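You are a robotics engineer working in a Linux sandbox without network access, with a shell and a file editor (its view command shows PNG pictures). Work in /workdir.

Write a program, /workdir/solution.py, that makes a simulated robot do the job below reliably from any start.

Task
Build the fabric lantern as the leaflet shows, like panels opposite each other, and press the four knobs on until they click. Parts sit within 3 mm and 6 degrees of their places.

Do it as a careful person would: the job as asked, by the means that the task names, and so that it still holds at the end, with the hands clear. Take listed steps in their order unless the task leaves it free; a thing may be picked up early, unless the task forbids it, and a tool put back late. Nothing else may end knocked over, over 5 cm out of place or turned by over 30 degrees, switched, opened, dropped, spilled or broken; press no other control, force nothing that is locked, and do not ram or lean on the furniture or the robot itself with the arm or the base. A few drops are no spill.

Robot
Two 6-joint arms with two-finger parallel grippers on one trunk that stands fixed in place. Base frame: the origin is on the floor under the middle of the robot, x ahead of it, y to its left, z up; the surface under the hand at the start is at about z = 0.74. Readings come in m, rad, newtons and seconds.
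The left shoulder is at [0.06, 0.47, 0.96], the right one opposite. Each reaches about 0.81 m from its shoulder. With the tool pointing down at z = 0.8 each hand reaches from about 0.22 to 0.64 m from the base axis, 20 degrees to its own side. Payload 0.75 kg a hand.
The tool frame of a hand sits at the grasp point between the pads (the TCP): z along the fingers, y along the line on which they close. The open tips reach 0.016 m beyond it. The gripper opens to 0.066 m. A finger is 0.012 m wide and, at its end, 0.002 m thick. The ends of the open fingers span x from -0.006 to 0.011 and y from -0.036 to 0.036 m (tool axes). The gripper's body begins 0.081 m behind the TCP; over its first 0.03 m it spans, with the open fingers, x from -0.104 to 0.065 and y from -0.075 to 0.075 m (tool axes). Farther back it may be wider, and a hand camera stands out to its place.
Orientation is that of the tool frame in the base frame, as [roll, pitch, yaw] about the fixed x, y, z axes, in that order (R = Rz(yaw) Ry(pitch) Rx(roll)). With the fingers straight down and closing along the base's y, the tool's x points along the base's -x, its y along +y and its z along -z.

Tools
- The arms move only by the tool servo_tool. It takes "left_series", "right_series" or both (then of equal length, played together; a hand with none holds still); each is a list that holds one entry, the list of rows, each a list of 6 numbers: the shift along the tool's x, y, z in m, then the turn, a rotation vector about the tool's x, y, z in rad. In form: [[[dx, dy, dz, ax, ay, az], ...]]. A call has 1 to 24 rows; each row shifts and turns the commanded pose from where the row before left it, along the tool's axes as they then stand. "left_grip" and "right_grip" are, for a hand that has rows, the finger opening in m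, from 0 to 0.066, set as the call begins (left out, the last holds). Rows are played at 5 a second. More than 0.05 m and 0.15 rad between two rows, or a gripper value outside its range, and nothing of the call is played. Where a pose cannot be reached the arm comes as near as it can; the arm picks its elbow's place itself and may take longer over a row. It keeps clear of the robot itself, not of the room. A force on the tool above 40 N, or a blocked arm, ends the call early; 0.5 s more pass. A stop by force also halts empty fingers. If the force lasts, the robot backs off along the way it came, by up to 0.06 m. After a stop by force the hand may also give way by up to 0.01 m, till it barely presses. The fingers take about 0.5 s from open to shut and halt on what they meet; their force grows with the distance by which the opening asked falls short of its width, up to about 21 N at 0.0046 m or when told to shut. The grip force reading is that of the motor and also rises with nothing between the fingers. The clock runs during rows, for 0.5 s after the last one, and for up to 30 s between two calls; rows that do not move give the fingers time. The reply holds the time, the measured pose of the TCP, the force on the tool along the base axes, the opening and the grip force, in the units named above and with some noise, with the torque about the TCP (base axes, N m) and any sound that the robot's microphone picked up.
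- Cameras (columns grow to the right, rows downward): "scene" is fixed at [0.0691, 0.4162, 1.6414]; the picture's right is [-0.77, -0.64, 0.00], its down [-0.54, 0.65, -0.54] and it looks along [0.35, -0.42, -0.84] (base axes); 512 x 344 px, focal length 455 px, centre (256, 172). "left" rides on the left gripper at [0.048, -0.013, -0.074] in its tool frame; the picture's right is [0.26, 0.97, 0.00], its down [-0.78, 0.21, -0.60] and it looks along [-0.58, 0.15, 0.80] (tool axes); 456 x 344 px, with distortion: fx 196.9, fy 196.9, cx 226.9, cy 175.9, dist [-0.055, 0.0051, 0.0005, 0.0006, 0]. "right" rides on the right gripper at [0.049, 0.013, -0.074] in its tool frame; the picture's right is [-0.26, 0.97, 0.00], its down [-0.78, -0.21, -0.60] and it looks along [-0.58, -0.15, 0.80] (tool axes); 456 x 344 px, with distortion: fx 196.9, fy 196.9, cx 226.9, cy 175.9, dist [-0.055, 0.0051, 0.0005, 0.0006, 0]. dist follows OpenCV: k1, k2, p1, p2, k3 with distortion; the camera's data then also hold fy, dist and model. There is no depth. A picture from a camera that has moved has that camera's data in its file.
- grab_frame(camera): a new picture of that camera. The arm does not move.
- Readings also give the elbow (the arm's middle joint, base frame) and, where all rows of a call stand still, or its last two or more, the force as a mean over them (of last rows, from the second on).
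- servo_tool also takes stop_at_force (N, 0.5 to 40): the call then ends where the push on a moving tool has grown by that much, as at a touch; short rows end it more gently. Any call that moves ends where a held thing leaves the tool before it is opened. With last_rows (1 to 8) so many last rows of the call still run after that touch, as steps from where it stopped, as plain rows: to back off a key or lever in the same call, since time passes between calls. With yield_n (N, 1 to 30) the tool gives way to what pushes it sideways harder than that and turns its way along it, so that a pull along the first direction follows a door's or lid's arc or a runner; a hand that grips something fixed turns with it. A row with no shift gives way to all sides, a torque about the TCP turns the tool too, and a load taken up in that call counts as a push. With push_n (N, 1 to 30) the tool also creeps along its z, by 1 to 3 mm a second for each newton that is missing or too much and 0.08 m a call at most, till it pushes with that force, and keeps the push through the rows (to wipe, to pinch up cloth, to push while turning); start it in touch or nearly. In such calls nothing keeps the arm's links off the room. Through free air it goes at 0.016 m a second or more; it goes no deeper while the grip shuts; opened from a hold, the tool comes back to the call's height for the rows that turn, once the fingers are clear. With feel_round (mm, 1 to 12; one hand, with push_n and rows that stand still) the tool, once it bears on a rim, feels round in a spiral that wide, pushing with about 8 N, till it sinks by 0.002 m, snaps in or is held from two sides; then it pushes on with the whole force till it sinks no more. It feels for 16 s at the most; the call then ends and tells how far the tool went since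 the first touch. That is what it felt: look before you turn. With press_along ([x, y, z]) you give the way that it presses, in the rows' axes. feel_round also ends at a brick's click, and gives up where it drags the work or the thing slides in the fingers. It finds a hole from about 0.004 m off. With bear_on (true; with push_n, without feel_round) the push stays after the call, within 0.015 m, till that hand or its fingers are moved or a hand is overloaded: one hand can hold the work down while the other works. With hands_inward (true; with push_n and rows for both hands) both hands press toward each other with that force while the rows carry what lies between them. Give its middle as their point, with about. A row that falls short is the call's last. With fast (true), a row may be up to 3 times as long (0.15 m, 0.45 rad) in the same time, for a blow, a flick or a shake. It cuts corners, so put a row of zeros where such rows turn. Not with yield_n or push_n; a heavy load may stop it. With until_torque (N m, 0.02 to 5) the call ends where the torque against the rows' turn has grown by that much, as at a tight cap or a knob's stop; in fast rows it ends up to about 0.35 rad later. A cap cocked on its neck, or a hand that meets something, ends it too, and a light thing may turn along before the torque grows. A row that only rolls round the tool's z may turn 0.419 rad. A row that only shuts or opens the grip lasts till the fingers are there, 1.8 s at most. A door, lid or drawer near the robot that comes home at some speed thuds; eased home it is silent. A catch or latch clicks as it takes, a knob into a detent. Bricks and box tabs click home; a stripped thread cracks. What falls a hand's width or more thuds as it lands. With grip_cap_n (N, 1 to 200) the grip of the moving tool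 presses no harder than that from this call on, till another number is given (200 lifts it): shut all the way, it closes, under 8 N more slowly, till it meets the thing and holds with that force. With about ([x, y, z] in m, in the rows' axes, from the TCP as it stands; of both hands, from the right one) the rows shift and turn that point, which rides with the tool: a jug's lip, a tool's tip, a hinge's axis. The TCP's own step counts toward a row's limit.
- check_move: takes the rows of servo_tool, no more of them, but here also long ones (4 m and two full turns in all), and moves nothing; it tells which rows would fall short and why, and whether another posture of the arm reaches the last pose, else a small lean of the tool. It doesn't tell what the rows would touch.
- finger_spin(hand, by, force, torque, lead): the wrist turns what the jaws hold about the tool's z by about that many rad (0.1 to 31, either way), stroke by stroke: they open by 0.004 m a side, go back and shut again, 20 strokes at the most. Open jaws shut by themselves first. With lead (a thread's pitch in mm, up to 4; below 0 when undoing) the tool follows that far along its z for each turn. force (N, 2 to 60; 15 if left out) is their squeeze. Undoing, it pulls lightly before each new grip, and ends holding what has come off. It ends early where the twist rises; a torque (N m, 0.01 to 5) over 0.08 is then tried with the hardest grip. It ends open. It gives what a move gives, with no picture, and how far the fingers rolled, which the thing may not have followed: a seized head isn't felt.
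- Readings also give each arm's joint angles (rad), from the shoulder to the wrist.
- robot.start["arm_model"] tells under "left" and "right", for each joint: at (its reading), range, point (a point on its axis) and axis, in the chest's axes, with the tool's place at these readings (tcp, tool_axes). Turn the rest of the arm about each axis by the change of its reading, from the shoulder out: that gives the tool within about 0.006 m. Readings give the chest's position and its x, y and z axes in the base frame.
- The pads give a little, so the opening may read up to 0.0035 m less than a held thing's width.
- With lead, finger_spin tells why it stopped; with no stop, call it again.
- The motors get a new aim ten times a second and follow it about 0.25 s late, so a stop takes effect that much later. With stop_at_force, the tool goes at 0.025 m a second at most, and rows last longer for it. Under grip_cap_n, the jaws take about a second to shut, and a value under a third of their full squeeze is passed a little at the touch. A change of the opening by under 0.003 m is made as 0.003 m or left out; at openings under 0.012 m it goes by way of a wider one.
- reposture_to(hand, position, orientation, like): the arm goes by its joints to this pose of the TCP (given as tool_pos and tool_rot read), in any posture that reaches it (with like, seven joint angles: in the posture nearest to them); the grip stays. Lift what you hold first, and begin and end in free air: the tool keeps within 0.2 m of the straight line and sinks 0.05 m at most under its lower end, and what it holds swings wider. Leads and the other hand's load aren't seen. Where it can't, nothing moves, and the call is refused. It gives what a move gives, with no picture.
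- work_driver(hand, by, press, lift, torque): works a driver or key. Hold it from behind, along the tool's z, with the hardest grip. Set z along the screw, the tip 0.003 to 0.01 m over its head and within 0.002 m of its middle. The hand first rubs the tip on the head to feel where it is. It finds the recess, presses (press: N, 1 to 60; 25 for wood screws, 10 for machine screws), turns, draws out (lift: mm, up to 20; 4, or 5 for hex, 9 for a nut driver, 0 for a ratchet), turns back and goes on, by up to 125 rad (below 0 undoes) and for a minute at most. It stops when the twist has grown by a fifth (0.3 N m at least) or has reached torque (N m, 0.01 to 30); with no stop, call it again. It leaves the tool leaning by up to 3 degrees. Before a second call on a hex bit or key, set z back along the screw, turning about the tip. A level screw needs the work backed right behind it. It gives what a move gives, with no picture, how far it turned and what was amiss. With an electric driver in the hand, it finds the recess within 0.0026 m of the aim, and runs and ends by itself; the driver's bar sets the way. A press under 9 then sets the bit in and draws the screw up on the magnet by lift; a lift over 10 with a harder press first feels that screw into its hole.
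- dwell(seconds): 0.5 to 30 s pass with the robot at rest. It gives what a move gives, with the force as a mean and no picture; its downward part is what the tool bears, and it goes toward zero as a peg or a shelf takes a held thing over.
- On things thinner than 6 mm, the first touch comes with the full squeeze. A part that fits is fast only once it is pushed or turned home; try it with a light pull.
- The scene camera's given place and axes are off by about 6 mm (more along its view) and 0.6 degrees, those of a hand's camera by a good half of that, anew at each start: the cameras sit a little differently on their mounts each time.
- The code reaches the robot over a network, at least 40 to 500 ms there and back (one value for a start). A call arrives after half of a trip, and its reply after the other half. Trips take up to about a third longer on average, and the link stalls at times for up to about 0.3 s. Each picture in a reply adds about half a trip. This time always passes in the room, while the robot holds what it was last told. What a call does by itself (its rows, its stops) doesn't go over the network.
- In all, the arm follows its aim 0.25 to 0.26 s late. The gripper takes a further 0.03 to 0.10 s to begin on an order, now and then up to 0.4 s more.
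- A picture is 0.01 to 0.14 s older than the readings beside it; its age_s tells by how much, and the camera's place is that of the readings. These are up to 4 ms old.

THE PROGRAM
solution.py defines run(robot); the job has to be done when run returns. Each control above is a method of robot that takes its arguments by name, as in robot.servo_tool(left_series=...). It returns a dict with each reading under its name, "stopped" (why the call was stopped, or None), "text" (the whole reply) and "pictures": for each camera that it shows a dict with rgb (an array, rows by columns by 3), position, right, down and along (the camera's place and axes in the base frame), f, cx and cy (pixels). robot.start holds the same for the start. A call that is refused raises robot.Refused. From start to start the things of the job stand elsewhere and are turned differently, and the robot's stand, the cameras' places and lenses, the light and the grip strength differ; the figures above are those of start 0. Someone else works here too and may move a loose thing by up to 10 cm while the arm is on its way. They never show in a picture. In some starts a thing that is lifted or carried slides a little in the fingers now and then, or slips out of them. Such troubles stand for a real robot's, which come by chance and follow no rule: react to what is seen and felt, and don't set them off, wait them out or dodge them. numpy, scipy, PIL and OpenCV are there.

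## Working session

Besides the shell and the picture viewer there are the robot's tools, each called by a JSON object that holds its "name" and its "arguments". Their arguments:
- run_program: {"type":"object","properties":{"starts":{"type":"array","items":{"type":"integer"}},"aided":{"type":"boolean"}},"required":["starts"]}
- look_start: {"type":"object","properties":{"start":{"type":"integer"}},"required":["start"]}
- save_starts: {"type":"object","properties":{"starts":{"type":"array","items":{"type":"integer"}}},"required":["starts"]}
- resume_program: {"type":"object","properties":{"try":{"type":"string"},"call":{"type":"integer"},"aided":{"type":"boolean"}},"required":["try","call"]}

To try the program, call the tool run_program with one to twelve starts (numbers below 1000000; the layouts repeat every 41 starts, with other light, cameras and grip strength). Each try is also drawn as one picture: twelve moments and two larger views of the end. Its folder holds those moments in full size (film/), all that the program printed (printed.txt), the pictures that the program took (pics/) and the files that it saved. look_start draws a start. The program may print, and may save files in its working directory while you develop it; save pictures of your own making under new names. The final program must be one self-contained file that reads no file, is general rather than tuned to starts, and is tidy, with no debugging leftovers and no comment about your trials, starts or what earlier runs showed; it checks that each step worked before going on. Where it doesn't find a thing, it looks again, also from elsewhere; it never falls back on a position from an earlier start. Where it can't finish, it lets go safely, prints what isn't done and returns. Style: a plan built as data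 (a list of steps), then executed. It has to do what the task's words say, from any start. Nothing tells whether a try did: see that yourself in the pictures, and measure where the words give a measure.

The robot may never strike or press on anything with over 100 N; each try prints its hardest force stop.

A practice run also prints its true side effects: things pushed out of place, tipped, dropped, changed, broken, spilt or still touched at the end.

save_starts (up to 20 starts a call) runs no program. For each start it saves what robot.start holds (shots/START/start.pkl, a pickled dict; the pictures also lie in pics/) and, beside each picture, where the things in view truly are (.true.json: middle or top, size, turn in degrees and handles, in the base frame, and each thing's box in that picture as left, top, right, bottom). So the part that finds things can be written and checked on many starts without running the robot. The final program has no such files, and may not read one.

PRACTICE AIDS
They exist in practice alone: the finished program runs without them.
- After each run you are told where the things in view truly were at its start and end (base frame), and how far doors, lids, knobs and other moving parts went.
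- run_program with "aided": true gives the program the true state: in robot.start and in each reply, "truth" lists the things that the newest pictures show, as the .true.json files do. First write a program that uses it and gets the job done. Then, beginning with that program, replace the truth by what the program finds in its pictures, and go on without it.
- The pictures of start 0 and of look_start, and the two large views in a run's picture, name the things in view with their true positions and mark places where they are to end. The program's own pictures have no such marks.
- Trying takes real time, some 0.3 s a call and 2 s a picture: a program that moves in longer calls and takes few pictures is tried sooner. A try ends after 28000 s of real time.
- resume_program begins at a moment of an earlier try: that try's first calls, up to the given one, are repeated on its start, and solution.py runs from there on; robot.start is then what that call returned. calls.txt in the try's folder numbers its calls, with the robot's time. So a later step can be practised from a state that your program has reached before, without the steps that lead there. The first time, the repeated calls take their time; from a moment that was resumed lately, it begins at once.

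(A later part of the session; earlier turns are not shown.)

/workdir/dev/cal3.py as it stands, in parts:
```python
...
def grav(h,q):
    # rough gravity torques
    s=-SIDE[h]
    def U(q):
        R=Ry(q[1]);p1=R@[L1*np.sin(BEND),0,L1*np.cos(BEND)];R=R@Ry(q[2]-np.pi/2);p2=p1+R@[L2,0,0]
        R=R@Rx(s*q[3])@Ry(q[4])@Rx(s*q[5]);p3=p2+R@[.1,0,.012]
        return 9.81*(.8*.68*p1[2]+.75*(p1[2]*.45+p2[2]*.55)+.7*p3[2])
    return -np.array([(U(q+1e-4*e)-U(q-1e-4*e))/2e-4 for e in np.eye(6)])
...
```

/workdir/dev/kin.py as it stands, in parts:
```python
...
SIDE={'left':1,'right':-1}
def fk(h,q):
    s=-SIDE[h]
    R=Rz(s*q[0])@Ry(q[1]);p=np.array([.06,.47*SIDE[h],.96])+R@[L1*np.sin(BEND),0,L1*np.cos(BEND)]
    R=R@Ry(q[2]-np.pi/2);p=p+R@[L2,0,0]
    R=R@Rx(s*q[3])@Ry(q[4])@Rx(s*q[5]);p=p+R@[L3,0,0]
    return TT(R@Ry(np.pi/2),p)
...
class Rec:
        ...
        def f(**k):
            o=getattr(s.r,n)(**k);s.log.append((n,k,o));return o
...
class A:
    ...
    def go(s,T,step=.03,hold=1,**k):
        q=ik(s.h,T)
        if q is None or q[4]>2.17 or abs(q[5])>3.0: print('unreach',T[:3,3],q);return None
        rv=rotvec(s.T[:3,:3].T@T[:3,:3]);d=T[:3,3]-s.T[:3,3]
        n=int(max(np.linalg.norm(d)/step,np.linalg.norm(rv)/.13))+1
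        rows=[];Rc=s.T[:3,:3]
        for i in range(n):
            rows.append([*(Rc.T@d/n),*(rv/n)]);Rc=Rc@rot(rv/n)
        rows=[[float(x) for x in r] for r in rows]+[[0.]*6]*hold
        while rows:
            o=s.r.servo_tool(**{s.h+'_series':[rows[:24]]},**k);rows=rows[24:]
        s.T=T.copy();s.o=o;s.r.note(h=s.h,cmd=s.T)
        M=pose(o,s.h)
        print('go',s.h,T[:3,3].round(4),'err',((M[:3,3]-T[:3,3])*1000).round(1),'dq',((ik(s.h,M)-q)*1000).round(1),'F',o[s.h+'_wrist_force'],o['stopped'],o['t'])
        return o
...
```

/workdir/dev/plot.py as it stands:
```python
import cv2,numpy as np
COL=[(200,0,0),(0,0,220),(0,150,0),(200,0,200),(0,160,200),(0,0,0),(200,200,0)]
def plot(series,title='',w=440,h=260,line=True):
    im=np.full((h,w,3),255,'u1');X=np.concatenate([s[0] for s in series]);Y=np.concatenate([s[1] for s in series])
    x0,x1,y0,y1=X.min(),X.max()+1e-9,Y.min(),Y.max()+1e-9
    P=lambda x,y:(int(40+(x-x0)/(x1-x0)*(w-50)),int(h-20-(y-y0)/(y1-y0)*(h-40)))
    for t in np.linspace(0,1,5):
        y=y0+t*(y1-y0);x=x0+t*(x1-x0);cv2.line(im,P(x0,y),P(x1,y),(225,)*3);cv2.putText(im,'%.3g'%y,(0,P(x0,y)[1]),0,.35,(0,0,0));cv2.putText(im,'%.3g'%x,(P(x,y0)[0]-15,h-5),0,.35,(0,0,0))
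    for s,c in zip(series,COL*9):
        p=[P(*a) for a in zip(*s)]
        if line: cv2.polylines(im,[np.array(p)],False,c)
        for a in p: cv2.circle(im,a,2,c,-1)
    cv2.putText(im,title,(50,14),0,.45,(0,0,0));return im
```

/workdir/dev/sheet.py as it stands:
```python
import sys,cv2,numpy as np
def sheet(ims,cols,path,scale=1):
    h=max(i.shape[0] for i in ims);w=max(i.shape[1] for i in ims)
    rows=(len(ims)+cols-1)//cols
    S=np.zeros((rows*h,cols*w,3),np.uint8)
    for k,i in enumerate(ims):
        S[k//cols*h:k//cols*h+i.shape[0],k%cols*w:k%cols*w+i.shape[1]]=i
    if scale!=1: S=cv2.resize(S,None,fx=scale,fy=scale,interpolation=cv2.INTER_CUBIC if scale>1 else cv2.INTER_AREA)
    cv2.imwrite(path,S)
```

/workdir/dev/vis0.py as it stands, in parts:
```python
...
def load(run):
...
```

View /workdir/v/a.png

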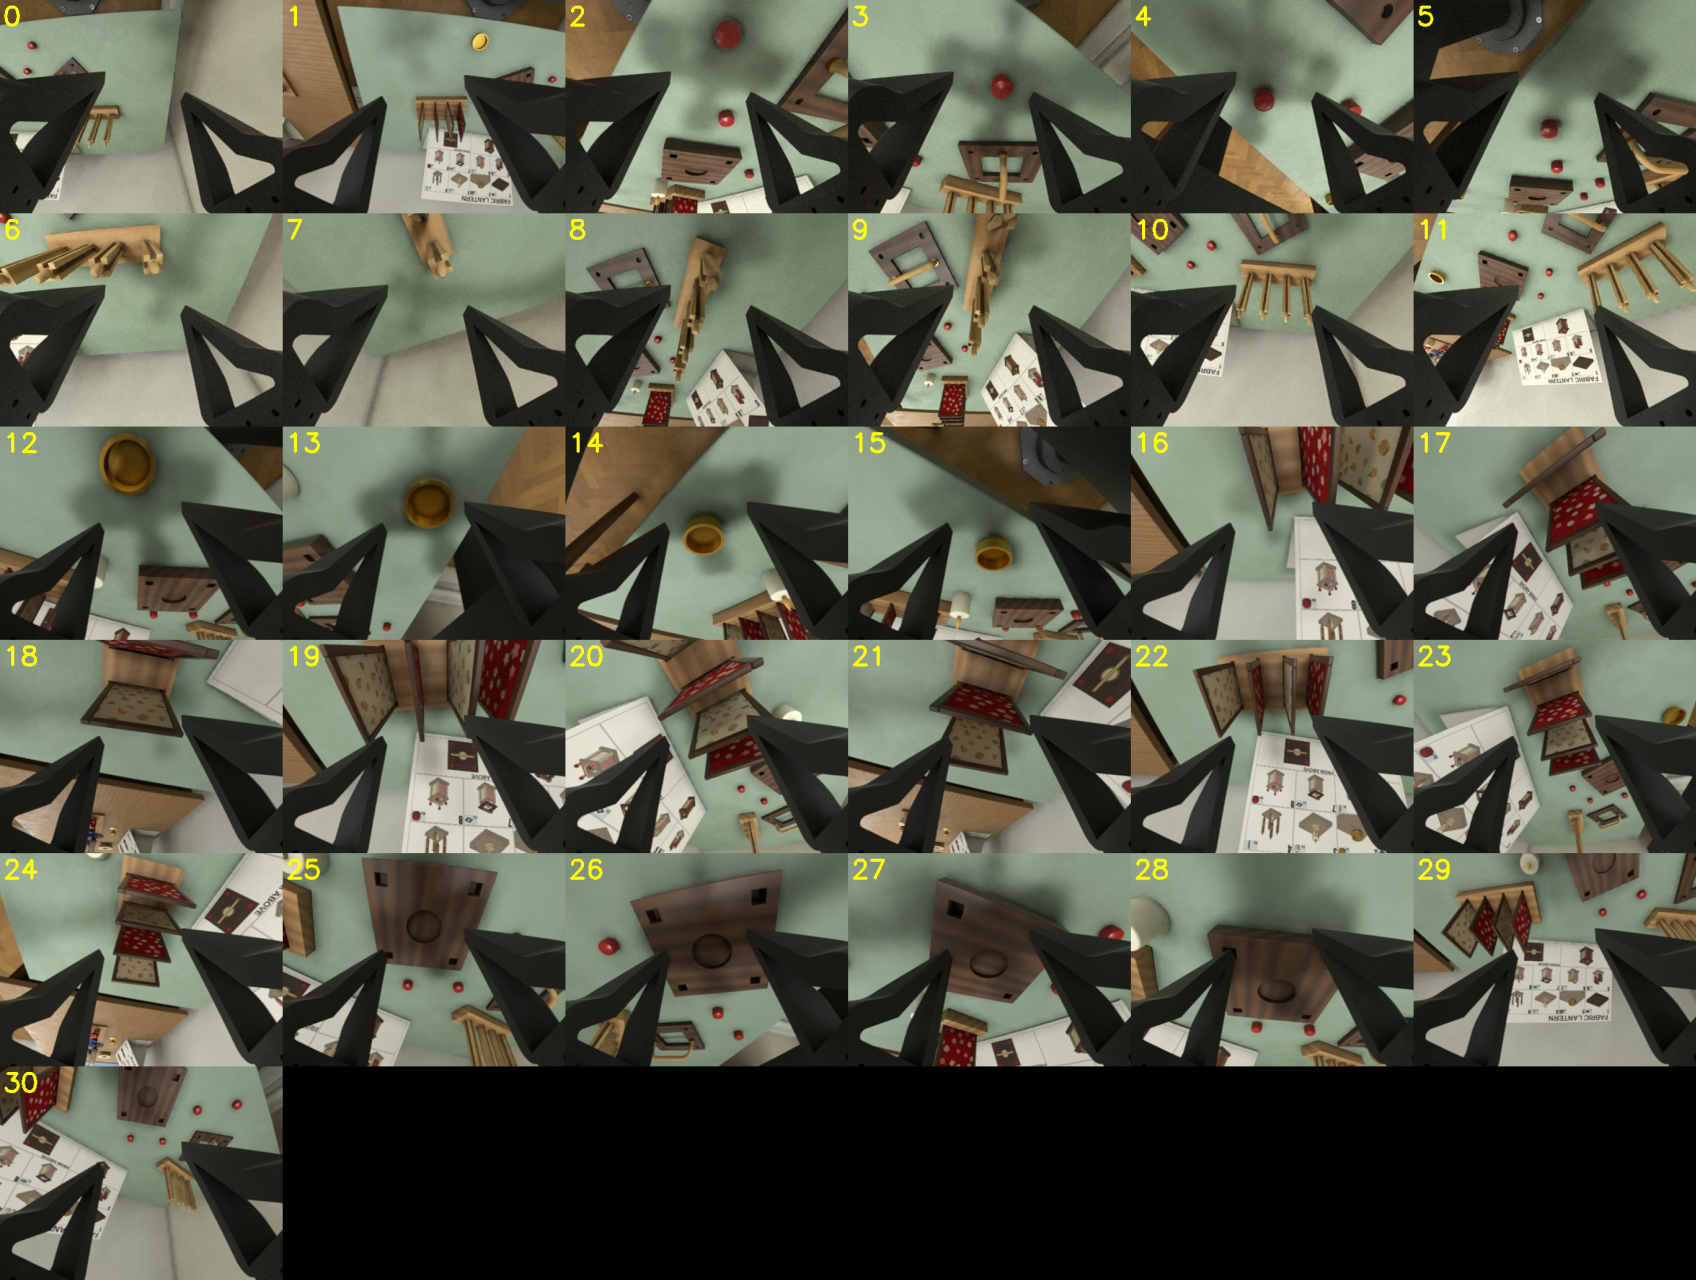

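```bash
cd /workdir; cat > /tmp/a.py <<'E'
import sys;sys.path.insert(0,'dev')
from vis0 import *
V=load('011_start19');W=load('011_start2');U=load('011_start10')
def crop(v,x,y,w,s=420):
    im=cv2.getRectSubPix(np.ascontiguousarray(v['rgb'][...,::-1]),(w,w),(x,y));im=(255*(im/255.)**.7).astype('u1');return cv2.resize(im,(s,s),interpolation=cv2.INTER_CUBIC)
ims=[crop(V[6],245,70,70),crop(V[7],250,65,80),crop(V[6],160,75,90),crop(V[5],220,208,50),
crop(V[18],210,110,180),crop(V[18],280,140,50),crop(V[17],290,25,60),crop(V[15],235,205,80)]
sheet(ims,4,'v/a.png')
sheet([cv2.putText(np.ascontiguousarray(v['rgb'][...,::-1]),str(i),(5,40),0,1.4,(0,255,255),3) for i,v in enumerate(W[:24])],6,'v/b.png',.55)
for n,k,o in pickle.load(open('runs/011_start2/rec.pkl','rb')):
    if n=='servo_tool' and len(o['text'])>900: print(o['text'][600:]);print('--')
E
python /tmp/a.py | head -40
```

```text
right hand out of reach, approached as far as the arm can: row 9 (row 9: the arm would meet the robot's body; short by 0.007 m and 0.122 rad)
right joints allow a turn about the tool's z of: [1.571, 0.0]
chest position: [0.0003, 0.0, 0.96]
chest axes: [[1.0, 0.0, 0.0], [0.0, 1.0, 0.0], [0.0, 0.0, 1.0]]
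--
```

View /workdir/v/a.png

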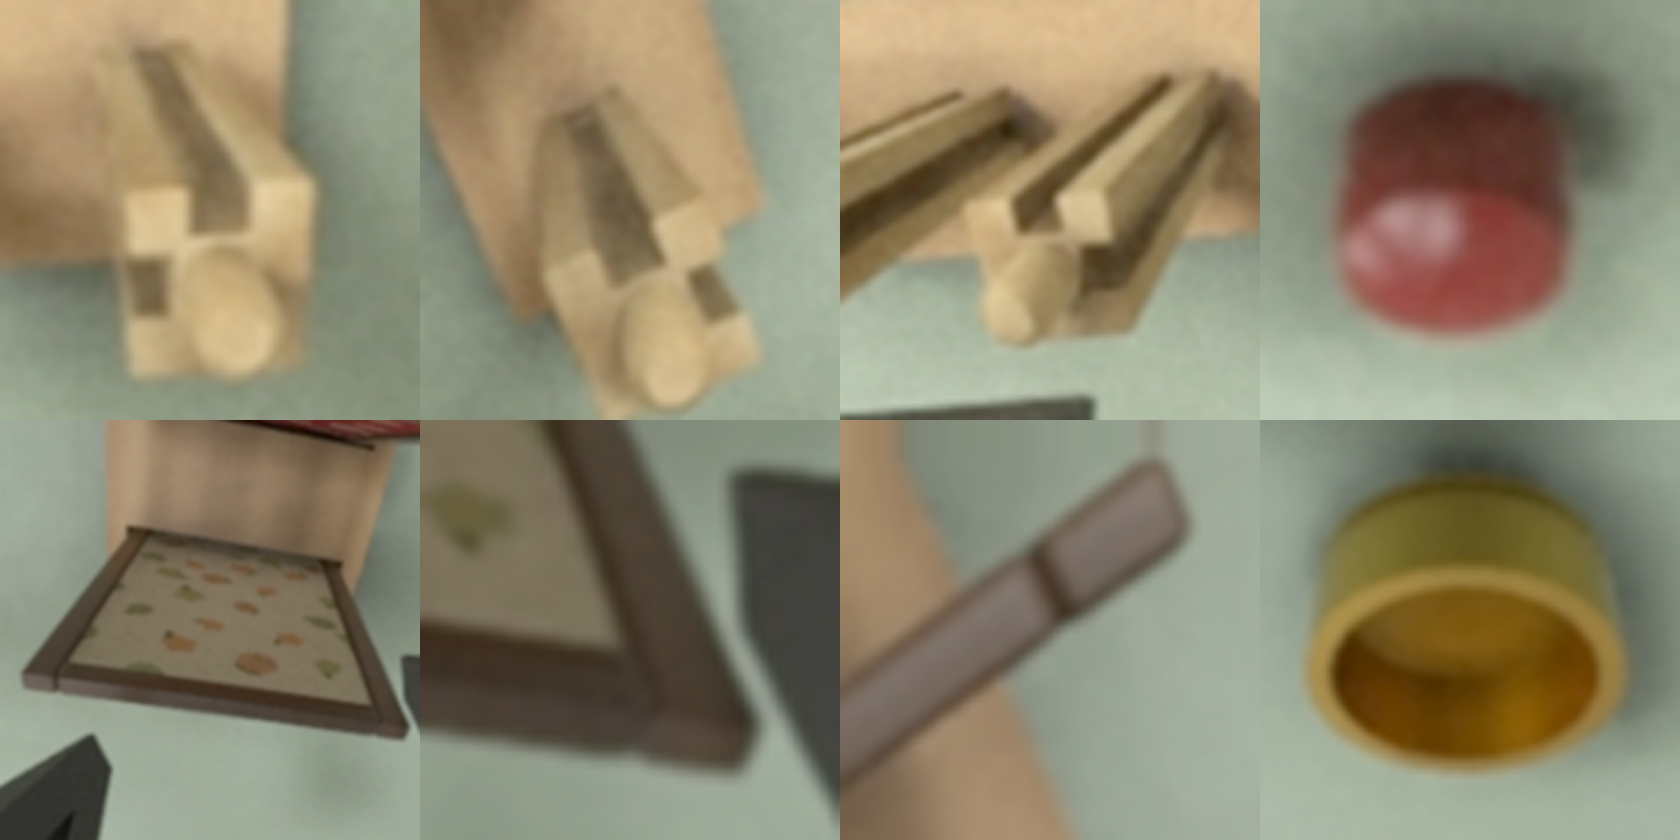

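View /workdir/v/b.png

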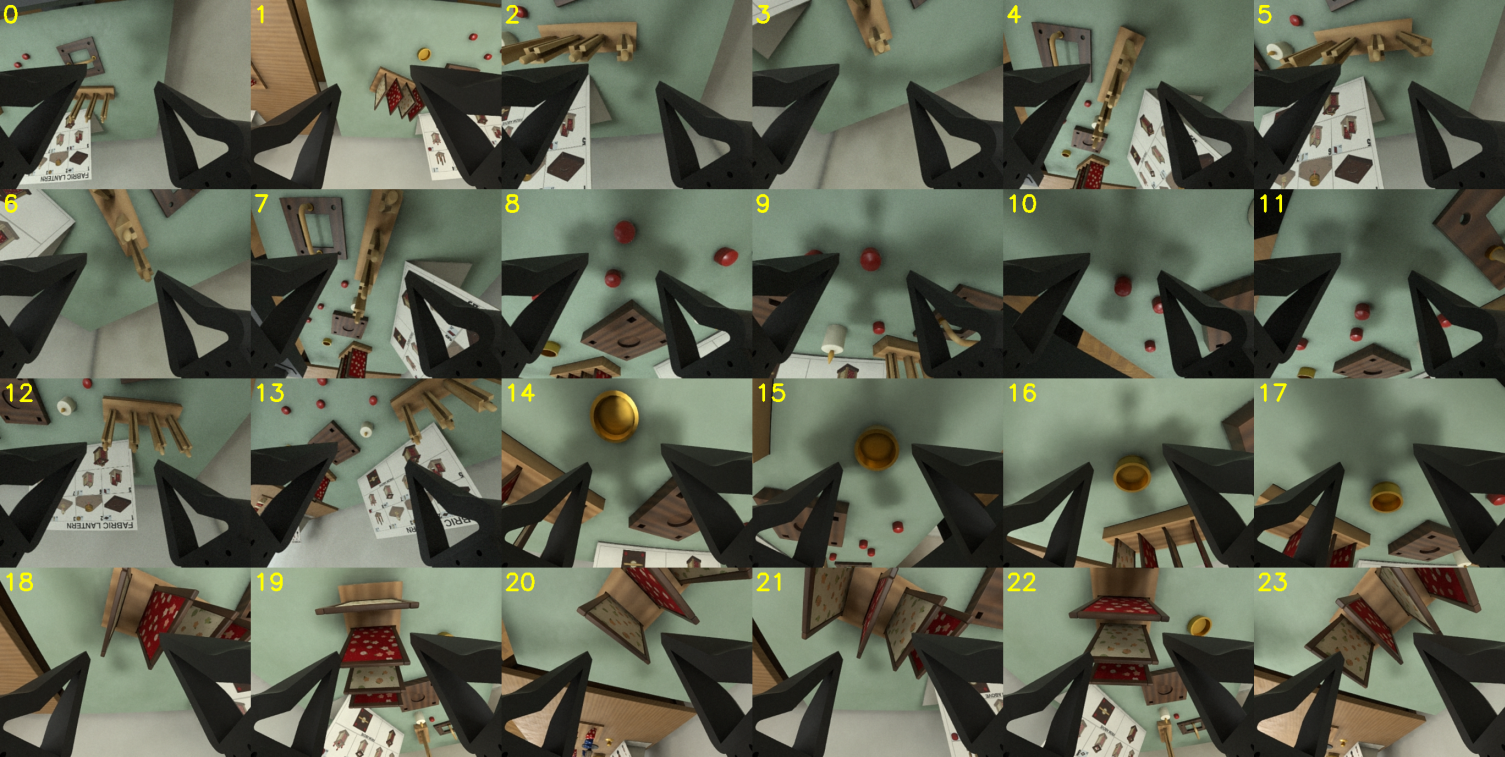

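```bash
mkdir -p /workdir/src; cd /workdir
cat > src/a_geometry.py <<'E'
"""Builds the fabric lantern with two soft arms and their hand cameras.

Every picture is matched against solid models of the parts. One Kalman filter holds the poses of the
parts together with the errors of the arms and cameras, so looking at the work also calibrates the robot.
The job itself is the list PLAN at the end of this file. Shapes are given in mm, all else in m and rad.
"""
import itertools
from collections import namedtuple

import cv2
import numpy as np
from numpy.linalg import norm
from scipy.spatial import ConvexHull
from scipy.spatial.transform import Rotation

MM = 0.001
TABLE = 0.74
QUARTER = np.pi / 2
RANDOM = np.random.default_rng(0)


class Trouble(Exception):
    """An action did not work out; the step may be tried again."""


# ---------------------------------------------------------------------------------------------- geometry

def pose(shift=(0, 0, 0), turn=(0, 0, 0)):
    """A 4 x 4 pose from a shift and a rotation vector."""
    T = np.eye(4)
    T[:3, :3] = cv2.Rodrigues(np.array(turn, float))[0]
    T[:3, 3] = shift
    return T


def turn_x(angle):
    return pose(turn=(angle, 0, 0))


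def turn_y(angle):
    return pose(turn=(0, angle, 0))


def turn_z(angle):
    return pose(turn=(0, 0, angle))


def up(height):
    return pose((0, 0, height))


def nudge(twist):
    return pose(twist[:3], twist[3:])


def twist_of(T):
    """The inverse of nudge."""
    if np.trace(T) > 3.9999:
        turn = np.array([T[2, 1] - T[1, 2], T[0, 2] - T[2, 0], T[1, 0] - T[0, 1]]) / 2
    else:
        turn = cv2.Rodrigues(T[:3, :3])[0].ravel()
    return np.concatenate([T[:3, 3], turn])


def inv(T):
    U = np.eye(4)
    U[:3, :3] = T[:3, :3].T
    U[:3, 3] = -T[:3, 3] @ T[:3, :3]
    return U


def apply(T, points):
    return np.asarray(points) @ T[:3, :3].T + T[:3, 3]


def adjoint(T):
    """Carries a twist from the frame T into the frame that T is given in."""
    x, y, z = T[:3, 3]
    A = np.zeros((6, 6))
    A[:3, :3] = A[3:, 3:] = T[:3, :3]
    A[:3, 3:] = np.array([[0, -z, y], [z, 0, -x], [-y, x, 0]]) @ T[:3, :3]
    return A


def unit(v):
    return v / np.maximum(norm(v, axis=-1, keepdims=True), 1e-12)


def between(A, B, share):
    return A @ nudge(share * twist_of(inv(A) @ B))


def heading(T):
    return np.arctan2(T[1, 0] - T[0, 1], T[0, 0] + T[1, 1])


def tilt(T):
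    return np.arccos(np.clip(T[2, 2], -1, 1))


def on_table(x, y, yaw=0.0):
    return pose((x, y, TABLE), (0, 0, yaw))


# -------------------------------------------------------------------------------------------- kinematics

UPPER_ARM, FOREARM, HAND, ELBOW_BEND = 0.30586, 0.3, 0.1998, 0.19598
WRIST_REACH = 0.594
JOINT_LOW = np.array([-2.2, -1.7, 0.2, -2.9, -1.7, -2.95])
JOINT_HIGH = np.array([2.2, 1.18, 2.7, 2.9, 2.13, 2.95])
TOOL_DOWN = turn_y(np.pi)


def shoulder(side):
    """side is +1 for the left arm and -1 for the right."""
    return np.array([0.06, 0.47 * side, 0.96])


def arm_frames(side, q, stretch=(0, 0)):
    """The poses of the forearm (at the elbow) and of the tool."""
    upper = pose(shoulder(side), (0, 0, -side * q[0])) @ turn_y(q[1] + ELBOW_BEND)
    fore = upper @ pose((0, 0, UPPER_ARM + stretch[0]), (0, q[2] - ELBOW_BEND, 0))
    wrist = fore @ pose((0, 0, FOREARM + stretch[1]), (0, 0, -side * q[3])) @ turn_y(q[4])
    return fore, wrist @ pose((0, 0, HAND), (0, 0, -side * q[5]))


def forward(side, q):
    return arm_frames(side, q)[1]


def inverse(side, T, slack=0.0):
    """The joint angles for a tool pose, or None; slack (0 to 1) gives up the margin to the limits."""
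    wrist = T[:3, 3] - HAND * T[:3, 2] - shoulder(side)
    span = norm(wrist)
    if not 0.15 < span < WRIST_REACH + 0.009 * slack:
        return None
    swing = np.arctan2(wrist[1], wrist[0])
    lean = np.arccos(wrist[2] / span) - np.arccos((UPPER_ARM**2 + span**2 - FOREARM**2) / (2 * UPPER_ARM * span))
    bend = np.arccos((span**2 - UPPER_ARM**2 - FOREARM**2) / (2 * UPPER_ARM * FOREARM))
    M = turn_y(-lean - bend) @ turn_z(-swing) @ T
    q = np.array([-side * swing, lean - ELBOW_BEND, bend + ELBOW_BEND, -side * np.arctan2(M[1, 2], M[0, 2]),
                  tilt(M), -side * np.arctan2(M[2, 1], -M[2, 0])])
    inside = np.all(q > JOINT_LOW - 0.06 * slack) and np.all(q < JOINT_HIGH + 0.06 * slack)
    return q if inside else None


def derivative(function, x):
    """The twists, in its own frame, by which the pose function(x) moves with each entry of x."""
    back = inv(function(x))
    return np.array([twist_of(back @ function(x + step)) for step in 1e-6 * np.eye(len(x))]).T * 1e6


def gravity_load(side, q):
    """Roughly the torque of the arm's own weight on each joint."""
    pitch = q[1] + q[2]
    hand = 0.7 * (np.sin(pitch) * np.cos(q[4]) + np.cos(pitch) * np.sin(q[4]) * np.cos(q[3]))
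    elbow = 3.3 * np.sin(pitch) + hand
    roll = -0.7 * np.sin(pitch) * np.sin(q[4]) * np.sin(q[3])
    wrist = 0.7 * (np.cos(pitch) * np.sin(q[4]) + np.sin(pitch) * np.cos(q[4]) * np.cos(q[3]))
    return np.array([0, 6.0 * np.sin(q[1] + ELBOW_BEND) + elbow, elbow, roll, wrist, 0])

E
cat > /tmp/t.py <<'E'
import sys;sys.path.insert(0,'dev');import os;os.chdir('dev')
sys.path.insert(0,'.')
import kin,cal3
exec(open('../src/a_geometry.py').read())
q=np.array([.5,.3,1.2,.2,1.3,.7])
for h,s in kin.SIDE.items():
    print(abs(kin.fk(h,q)-forward(s,q)).max(),inverse(s,forward(s,q)),cal3.grav(h,q).round(2),gravity_load(s,q).round(2))
E
python /tmp/t.py
cat > dev/e6.py <<'E'
import pickle,sys
def read(o,h,side):
    q=np.delete(o[h+'_joint angles'],2);T=pose(o[h+'_tool_pos'],Rotation.from_euler('xyz',o[h+'_tool_rot']).as_rotvec())
    J=derivative(lambda x:forward(side,x),q);w=1/np.repeat([.0002,.002],3)
    return q+np.linalg.lstsq(np.vstack([J*w[:,None],np.eye(6)/.0007]),np.r_[twist_of(inv(forward(side,q))@T)*w,np.zeros(6)],rcond=None)[0]
def run(r):
    sys.stdout=open('log.txt','w');np.set_printoptions(suppress=True,linewidth=200,precision=1)
    rng=np.random.default_rng(1);D=[];S={'left':1,'right':-1};cmd={};q={}
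    def lag(side,q):
        g=gravity_load(side,q)
        return np.array([5.5,-3,-2,3-20*g[3],2.5,6])*1e-3,np.array([-5.5,-4*g[1],-18,-3-20*g[3],-2.5,-6])*1e-3
    def play(W):
        k={}
        for h in W:
            rows=[]
            for qq in W[h]:
                T=forward(S[h],qq);rows.append([float(x) for x in twist_of(inv(cmd[h])@T)]);cmd[h]=T
            k[h+'_series']=[rows]
        return r.servo_tool(**k)
    for rad,z,ti in[(.46,1.05,0),(.5,.92,0),(.62,.92,.4),(.45,.8,0)]:
        if z<.95 and rad>0: zz=z
        for h in S:
            az=S[h]*.25
            T=pose(shoulder(S[h])*[1,1,0],(0,0,az))@pose((rad,0,max(z,.95)))@turn_y(-ti)@TOOL_DOWN@turn_z(.3)
            o=r.reposture_to(hand=h,position=T[:3,3].tolist(),orientation=Rotation.from_matrix(T[:3,:3]).as_euler('xyz').tolist());cmd[h]=T
        for h in S: q[h]=read(o,h,S[h])
        for i in range(16):
            W={};goal={}
            for h in S:
                sc=[.004,.001][i%2]
                goal[h]=inverse(S[h],forward(S[h],q[h])@nudge(rng.normal(size=6)*[sc,sc,sc,2*sc,2*sc,4*sc]),1)
                hi,lo=lag(S[h],q[h]);c=goal[h]+np.where(goal[h]>q[h],hi,lo)
                W[h]=[c,c,c,c,goal[h]+(hi+lo)/2]
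            o=play(W)
            for h in S:
                qn=read(o,h,S[h]);p=r.grab_frame(camera=h)['pictures'][h] if h=='right' else None
                if p: p.pop('rgb')
                D.append(dict(h=h,q0=q[h],goal=goal[h],c=W[h][0],q=qn,o=o,p=p));q[h]=qn
                print(h,(goal[h]-D[-1]['q0'])*1e3,(qn-goal[h])*1e3,twist_of(inv(forward(S[h],goal[h]))@forward(S[h],qn))*1e3,o['t'],o['stopped'],'reach' in o['text'])
    pickle.dump(D,open('d.pkl','wb'));sys.stdout.flush()
E
cat src/a_geometry.py dev/e6.py > solution.py
```

```text
2.220446049250313e-16 [0.5 0.3 1.2 0.2 1.3 0.7] [-0.    6.4   3.56 -0.08  0.28  0.03] [ 0.    6.38  3.53 -0.13  0.23  0.  ]
2.220446049250313e-16 [0.5 0.3 1.2 0.2 1.3 0.7] [-0.    6.4   3.56 -0.08  0.28  0.03] [ 0.    6.38  3.53 -0.13  0.23  0.  ]
```

{"name": "run_program", "arguments": {"starts": [19,3], "aided": true}}

```text
start 19: the program ran to its end; ended at 160 s after 136 calls; force stops 0; side effects: none; picture: runs/012_start19/film.png
truly, at the start (base frame, m): lantern base middle [0.43, -0.101, 0.752], turned 29.0 degrees; brass candle cup middle [0.285, -0.274, 0.75], turned 47.0 degrees; battery candle middle [0.435, -0.252, 0.769], turned 68.0 degrees; grooved post middle [0.574, 0.29, 0.835], turned 179.0 degrees; red lantern panel middle [0.539, -0.275, 0.815], turned 7.0 degrees; grooved post middle [0.573, 0.238, 0.835], turned 89.0 degrees; cream lantern panel middle [0.544, -0.317, 0.815], turned 7.0 degrees; grooved post middle [0.572, 0.186, 0.835], turned 89.0 degrees; red lantern panel middle [0.55, -0.364, 0.815], turned 7.0 degrees; grooved post middle [0.571, 0.134, 0.835], turned 179.0 degrees; cream lantern panel middle [0.557, -0.418, 0.815], turned 7.0 degrees; lantern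 top frame middle [0.429, 0.18, 0.768], turned -149.0 degrees; red knob middle [0.292, 0.092, 0.749], turned -98.0 degrees; red knob middle [0.501, 0.034, 0.749], turned -57.0 degrees; red knob middle [0.37, 0.027, 0.749], turned -87.0 degrees; red knob middle [0.559, -0.054, 0.749], turned 61.0 degrees
truly, at the end (base frame, m): lantern base middle [0.43, -0.101, 0.752], turned 29.0 degrees; battery candle middle [0.435, -0.252, 0.769], turned 68.0 degrees; grooved post middle [0.574, 0.29, 0.835], turned 179.0 degrees; red lantern panel middle [0.539, -0.275, 0.815], turned 7.0 degrees; grooved post middle [0.573, 0.238, 0.835], turned 89.0 degrees; cream lantern panel middle [0.544, -0.317, 0.815], turned 7.0 degrees; grooved post middle [0.572, 0.186, 0.835], turned 89.0 degrees; red lantern panel middle [0.55, -0.364, 0.815], turned 7.0 degrees; grooved post middle [0.571, 0.134, 0.835], turned 179.0 degrees; cream lantern panel middle [0.557, -0.418, 0.815], turned 7.0 degrees; lantern top frame middle [0.429, 0.18, 0.768], turned -149.0 degrees; red knob middle [0.292, 0.092, 0.749], turned -98.0 degrees; red knob middle [0.501, 0.034, 0.749], turned -57.0 degrees; red knob middle [0.37, 0.027, 0.749], turned -87.0 degrees; red knob middle [0.559, -0.054, 0.749], turned 61.0 degrees; panel block middle [0.547, -0.344, 0.752], turned -83.0 degrees

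start 3: the program ran to its end; ended at 134 s after 136 calls; force stops 0; side effects: none; picture: runs/012_start3/film.png
truly, at the start (base frame, m): lantern base middle [0.311, -0.286, 0.752], turned 9.0 degrees; brass candle cup middle [0.522, -0.069, 0.75], turned 32.0 degrees; battery candle middle [0.606, 0.076, 0.769], turned 21.0 degrees; grooved post middle [0.567, 0.379, 0.835], turned -168.0 degrees; red lantern panel middle [0.558, -0.185, 0.815], turned -29.0 degrees; grooved post middle [0.578, 0.328, 0.835], turned 102.0 degrees; cream lantern panel middle [0.538, -0.222, 0.815], turned -29.0 degrees; grooved post middle [0.588, 0.277, 0.835], turned 102.0 degrees; red lantern panel middle [0.515, -0.264, 0.815], turned -29.0 degrees; grooved post middle [0.598, 0.226, 0.835], turned -168.0 degrees; cream lantern panel middle [0.488, -0.311, 0.815], turned -29.0 degrees; lantern top frame middle [0.489, 0.06, 0.768], turned 92.0 degrees; red knob middle [0.469, 0.215, 0.749], turned -141.0 degrees; red knob middle [0.367, 0.046, 0.749], turned -74.0 degrees; red knob middle [0.36, 0.102, 0.749], turned 68.0 degrees; red knob middle [0.432, 0.367, 0.749], turned -69.0 degrees
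truly, at the end (base frame, m): lantern base middle [0.311, -0.286, 0.752], turned 9.0 degrees; brass candle cup middle [0.522, -0.069, 0.75], turned 32.0 degrees; battery candle middle [0.606, 0.076, 0.769], turned 21.0 degrees; grooved post middle [0.567, 0.379, 0.835], turned -168.0 degrees; red lantern panel middle [0.558, -0.185, 0.815], turned -29.0 degrees; grooved post middle [0.578, 0.328, 0.835], turned 102.0 degrees; cream lantern panel middle [0.538, -0.222, 0.815], turned -29.0 degrees; grooved post middle [0.588, 0.277, 0.835], turned 102.0 degrees; red lantern panel middle [0.515, -0.264, 0.815], turned -29.0 degrees; grooved post middle [0.598, 0.226, 0.835], turned -168.0 degrees; cream lantern panel middle [0.488, -0.311, 0.815], turned -29.0 degrees; lantern top frame middle [0.489, 0.06, 0.768], turned 92.0 degrees; red knob middle [0.469, 0.215, 0.749], turned -141.0 degrees; red knob middle [0.367, 0.046, 0.749], turned -74.0 degrees; red knob middle [0.36, 0.102, 0.749], turned 68.0 degrees; red knob middle [0.432, 0.367, 0.749], turned -69.0 degrees
```

```bash
cd /workdir; grep right runs/012_start19/log.txt | head -34
```

```text
right [  4.3  11.3 -12.4  -2.1   2.   12.9] [-0.5 -0.4  9.2  2.1 -3.7 -0.8] [ 0.9 -0.1  2.6 -0.5  5.4 -0.6] 6.4 None False
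right [-1.6  4.6 -6.9  1.3  4.7  2.5] [-1.7  0.6  5.   5.9 -2.7  2.3] [ 0.4  0.3  1.8 -4.7  4.7  3.4] 8.6 None False
right [  2.6 -29.1  39.1 -13.8   0.1  11.9] [ 1.9 -0.3  8.2 -3.3 -0.6 -0.8] [ 1.3 -0.2  2.3  5.6  5.8 -2.4] 11.2 None False
right [-1.9 -0.8  0.8 -0.3  0.1 -4. ] [-1.1 -2.7  8.1  0.3 -1.5 -1.1] [ 1.1 -0.8  1.2  0.9  3.7 -0.1] 13.4 None False
right [ -5.3 -26.5  51.1  -3.3 -34.2 -10.2] [ 0.8  1.7  2.3 -3.9 -1.  -2.6] [-0.1 -0.4  1.4  4.6  1.5 -3.3] 15.7 None False
right [ 1.7  2.3 -8.9  0.4  9.1  0.4] [-0.5 -1.7  8.2  0.1 -0.2  1.5] [ 1.5 -0.6  1.7  1.9  6.   1.8] 17.9 None False
right [ -1.8 -10.2  25.2  -5.5 -27.  -20.9] [-2.3  3.2  5.7 -3.9 -3.  -2.1] [-0.3 -1.7  3.1  5.3  4.6  0.2] 20.2 None False
right [ 0.6 -1.4  1.8  1.1  1.5 -8.3] [ 2.1 -0.6  5.4 -0.8  3.7  0.3] [ 2.   0.2  1.3  3.2  7.9 -1.9] 22.4 None False
right [  7.2  -0.5  17.2  -4.4 -22.5 -16.6] [ 0.8 -0.1  6.7 -2.8 -4.1 -4.3] [ 0.4 -0.3  2.   3.5  1.7 -5.2] 24.7 None False
right [ 0.7 -1.3 -0.4 -1.4  0.   3.3] [-0.7  0.7 -4.2  1.4  3.5 -3.3] [-0.2 -0.  -0.9 -1.4  0.4 -2.5] 27.0 None False
right [  1.   17.8 -37.    3.2  15.5   9. ] [-0.7 -0.1  6.9  4.1 -2.9 -2.1] [ 0.9  0.3  2.  -2.9  4.8 -1.7] 29.4 None False
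right [-1.1 -0.5 -3.  -2.9  4.1 -1.5] [-2.4 -0.1  2.9 -4.4 -4.3 -3.6] [-0.8 -1.7  0.8  3.7 -2.6 -1.2] 31.6 None False
right [ -5.5 -17.3  10.8   5.8   1.4  20.5] [-4.   6.9 -0.1  3.  -1.1 -3.5] [-1.1 -0.8  3.1 -1.4  6.5  0.3] 33.9 None False
right [ 0.1  5.5 -5.6 -0.2  4.3  1. ] [ 0.2 -1.7  3.8  0.4  1.2 -1. ] [ 1.1 -0.1  0.4  0.6  3.2 -1.2] 36.2 None False
right [ -1.5  29.7 -51.1  10.3  23.6  19.6] [-3.3  4.7 -1.8 -0.3  3.8 -3.7] [-0.4 -1.4  1.6  2.   6.4 -0.4] 38.5 None False
right [-0.   2.8 -9.3 -0.6  5.7  4.8] [-0.1  9.8 -7.6 -4.5  6.1  3.4] [-1.3 -0.6  2.   6.8  6.6  3.8] 40.9 None False
right [  0.3 -11.4  43.7 -18.2 -35.5   9.1] [ 1.1  4.4  4.6  2.  -4.   1.9] [ 0.7  0.9  3.5 -0.4  5.4  0.9] 45.9 None False
right [-1.3 -3.1  4.3  1.  -1.8 -6.1] [ 1.   1.7  3.6 -1.  -2.8 -0.9] [ 0.4  0.2  1.9  1.7  2.1 -2.1] 48.1 None False
right [-2.1 -5.7  0.5  0.9 -5.7  5.9] [ 1.1  3.8  1.1 -0.7 -1.7  2.1] [0.1 0.4 2.2 1.7 2.8 0.8] 50.4 None False
right [ 1.6 -2.7 -0.2 -1.9  2.1 -2.7] [-0.6  1.1 -3.3  1.6  6.3 -4.2] [ 0.4 -0.1 -0.5 -0.3  4.4 -3.4] 52.6 None False
right [  2.4  22.8 -42.7  -3.2  18.1   1.6] [ 3.3  4.9 -2.5 -3.6  3.9  7.3] [0.5 0.9 1.7 5.4 4.8 3.4] 54.9 None False
right [ 0.8 -4.6  4.9 -2.3 -3.2 -3. ] [ 0.4  4.1 -3.8  1.9  2.6 -5.8] [-0.1  0.7  0.9 -0.9  3.3 -6. ] 57.2 None False
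right [ 11.5   7.8 -45.4 -24.9  40.1   1.5] [2.5 3.2 3.1 2.9 1.6 4.4] [ 1.5  1.5  2.5 -0.3  8.2  2. ] 59.5 None False
right [ 1.1  1.8 -6.  -0.6  4.9 -1.7] [-0.3  3.6  3.8  0.9  2.6 -0.5] [ 1.4 -0.3  2.9  2.2  9.8 -0.4] 61.7 None False
right [  2.9  10.4 -27.5  -0.5  32.5  -2.8] [-1.9  2.6  6.1 -0.  -1.3 -6. ] [ 0.8 -1.1  3.2  2.1  7.2 -4.5] 63.9 None False
right [ 1.6 -5.5 10.2 -1.9 -4.7  7.7] [-1.4  4.1  3.6  1.9 -4.8 -3.7] [-0.2 -0.1  3.2 -1.1  3.5 -2.5] 66.2 None False
right [  5.4  25.8 -43.5   3.2   9.5  -1.8] [-1.5  9.1 -3.7  2.4  2.6 -4.2] [-0.4  0.   3.5 -0.   8.5 -2.8] 68.4 None False
right [-0.5 -4.   8.3  2.9 -3.8 -0.6] [-1.9  3.9  2.3  3.5  1.3 -2.4] [ 0.7 -0.3  2.7 -1.3  8.3 -0.5] 70.7 None False
right [ -4.8  20.4 -31.9  -5.   13.3 -17.6] [-1.5  0.5  7.2 -1.9  2.2 -5.3] [ 1.6 -1.6  2.4  4.4  9.2 -4.2] 73.0 None False
right [-1.1 -3.3  8.2  2.2 -4.4 -3. ] [-0.5 -1.4  6.1  3.   0.5 -0.1] [ 1.5  0.   1.2 -1.6  5.9  0.4] 75.2 None False
right [ -7.1  -1.4   8.1  -2.4  11.  -33.6] [-1.1  1.3 -3.5  0.7  2.7 -1.4] [-0.3 -0.4 -0.4 -0.7  0.7 -0.2] 77.5 None False
right [ 1.8  3.8 -5.8 -2.7  2.8  5.8] [ 2.9 11.5 -9.9 -2.6  4.8 -0.9] [-1.1  1.3  2.7  4.4  5.4 -3.9] 79.8 None False
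right [  6.3 -10.4  20.1  -0.8 -11.7 -20.8] [ 0.9  4.7  4.  -3.1 -1.8 -1.2] [ 2.  -0.5  3.7  4.2  6.  -3.4] 85.2 None False
right [  3.5   2.9 -12.   -2.   11.2   5.6] [-0.6  4.2  4.5 -0.   5.2 -2.6] [ 3.3 -1.3  3.6  4.  13.3 -2.1] 87.7 None False
```

```bash
cd /workdir; cat > /tmp/t.py <<'E'
import pickle
exec(open('src/a_geometry.py').read())
np.set_printoptions(suppress=True,linewidth=200,precision=2)
def rpy(T,dp,dr):
    e=Rotation.from_matrix(T[:3,:3]).as_euler('xyz');return pose(T[:3,3].round(dp),Rotation.from_euler('xyz',e.round(dr)).as_rotvec())
def mat(T,dp,dr):
    u,s,v=np.linalg.svd(T[:3,:3].round(dr));U=pose(T[:3,3].round(dp));U[:3,:3]=u@v;return U
def rv(T,dp,dr): return pose(T[:3,3].round(dp),Rotation.from_matrix(T[:3,:3]).as_rotvec().round(dr))
for run in['012_start19','012_start3']:
  D=pickle.load(open(f'runs/{run}/d.pkl','rb'))
  for h,s in(('left',1),('right',-1)):
    E=[d for d in D if d['h']==h]
    for nm,f in[('none',lambda T:T),('rpy',lambda T:rpy(T,9,2)),('rpy+p',lambda T:rpy(T,3,2)),('mat',lambda T:mat(T,9,2)),('rv',lambda T:rv(T,9,2))]:
        c=np.array([inverse(s,f(forward(s,d['c'])),1) for d in E]);q=np.array([d['q'] for d in E]);sg=np.sign([d['goal']-d['q0'] for d in E]);g=np.array([gravity_load(s,x) for x in q])
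        out=[];co=[]
        for j in range(6):
            A=np.c_[np.ones(len(E)),sg[:,j],g[:,j],g[:,j]*sg[:,j]];y=(c-q)[:,j]*1e3;x=np.linalg.lstsq(A,y,rcond=None)[0];out.append((y-A@x).std());co.append([y[sg[:,j]>0].mean(),y[sg[:,j]<0].mean()])
        print(run,h,nm,np.array(out),np.array(co).round(1).tolist() if nm=='none' else '')
E
python /tmp/t.py
```

```text
012_start19 left none [2.38 3.78 5.89 1.63 4.8  2.36] [[4.3, -6.3], [-7.4, -31.0], [-4.3, -17.1], [1.8, -2.5], [0.4, -3.1], [6.5, -5.4]]
012_start19 left rpy [2.74 4.42 7.39 3.41 7.63 4.06] 
012_start19 left rpy+p [2.72 4.67 7.98 3.43 7.8  4.09] 
012_start19 left mat [2.62 4.42 6.69 2.69 6.42 3.54] 
012_start19 left rv [2.46 4.47 7.28 2.68 6.76 3.4 ] 
012_start19 right none [1.62 2.81 4.49 2.25 3.24 2.5 ] [[5.1, -4.3], [-7.8, -31.2], [-4.1, -18.5], [1.2, -2.6], [0.7, -2.1], [6.1, -3.4]]
012_start19 right rpy [1.88 3.83 6.38 3.44 6.04 4.63] 
012_start19 right rpy+p [1.87 3.94 6.63 3.43 6.23 4.68] 
012_start19 right mat [1.74 3.06 5.12 2.68 4.14 3.84] 
012_start19 right rv [1.56 3.4  5.53 2.99 5.48 3.03] 
012_start3 left none [1.68 2.86 4.09 1.62 3.66 2.69] [[4.7, -4.3], [-8.5, -32.3], [-3.6, -16.6], [2.0, -2.5], [0.4, -1.7], [6.6, -4.7]]
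012_start3 left rpy [2.09 4.02 6.34 3.27 6.48 4.45] 
012_start3 left rpy+p [2.24 4.19 6.56 3.28 6.41 4.56] 
012_start3 left mat [1.95 3.64 5.64 2.65 5.56 4.08] 
012_start3 left rv [1.67 3.83 6.31 2.48 6.35 3.57] 
012_start3 right none [1.7  2.57 3.63 1.83 3.24 2.79] [[5.8, -4.8], [-8.4, -32.2], [-3.1, -16.3], [2.2, -3.1], [0.1, -2.2], [6.3, -3.8]]
012_start3 right rpy [2.28 3.83 5.57 4.3  5.43 5.06] 
012_start3 right rpy+p [2.35 4.3  6.21 4.29 5.57 5.12] 
012_start3 right mat [1.95 3.43 5.26 3.   4.55 3.74] 
012_start3 right rv [1.89 3.26 5.26 2.81 4.65 3.97] 
```

```bash
cd /workdir; cat > /tmp/t.py <<'E'
import pickle,sys
sys.path.insert(0,'dev')
exec(open('src/a_geometry.py').read());exec(open('dev/e6.py').read())
from plot import plot;from sheet import sheet
np.set_printoptions(suppress=True,linewidth=200,precision=1)
L=pickle.load(open('runs/010_start2/rec.pkl','rb'));tag=None;G={}
for n,k,o in L:
    if n=='note':
        if 'tag' in k: tag=k['tag']
        elif k['h']=='right': G.setdefault(tag,[]).append((k['cmd'],read(last,'right',-1)))
    else: last=o
ims=[]
for tag in['x','rx','ry']:
    c=np.array([inverse(-1,a,1) for a,b in G[tag]]);q=np.array([b for a,b in G[tag]]);i=np.arange(len(c))
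    e=np.array([twist_of(inv(G[tag][0][0])@forward(-1,b)) for a,b in G[tag]]);e-=e[0]
    ims+=[plot([(i,(c-c[0])[:,j]*1e3) for j in range(6)],tag+' cmd q'),plot([(i,(q-q[0])[:,j]*1e3) for j in range(6)],tag+' q'),plot([(i,e[:,j]*1e3) for j in range(3)],'pos'),plot([(i,e[:,j]*1e3) for j in range(3,6)],'rot')]
sheet(ims,4,'v/a.png')
E
python /tmp/t.py
```

```text
(no output)
```

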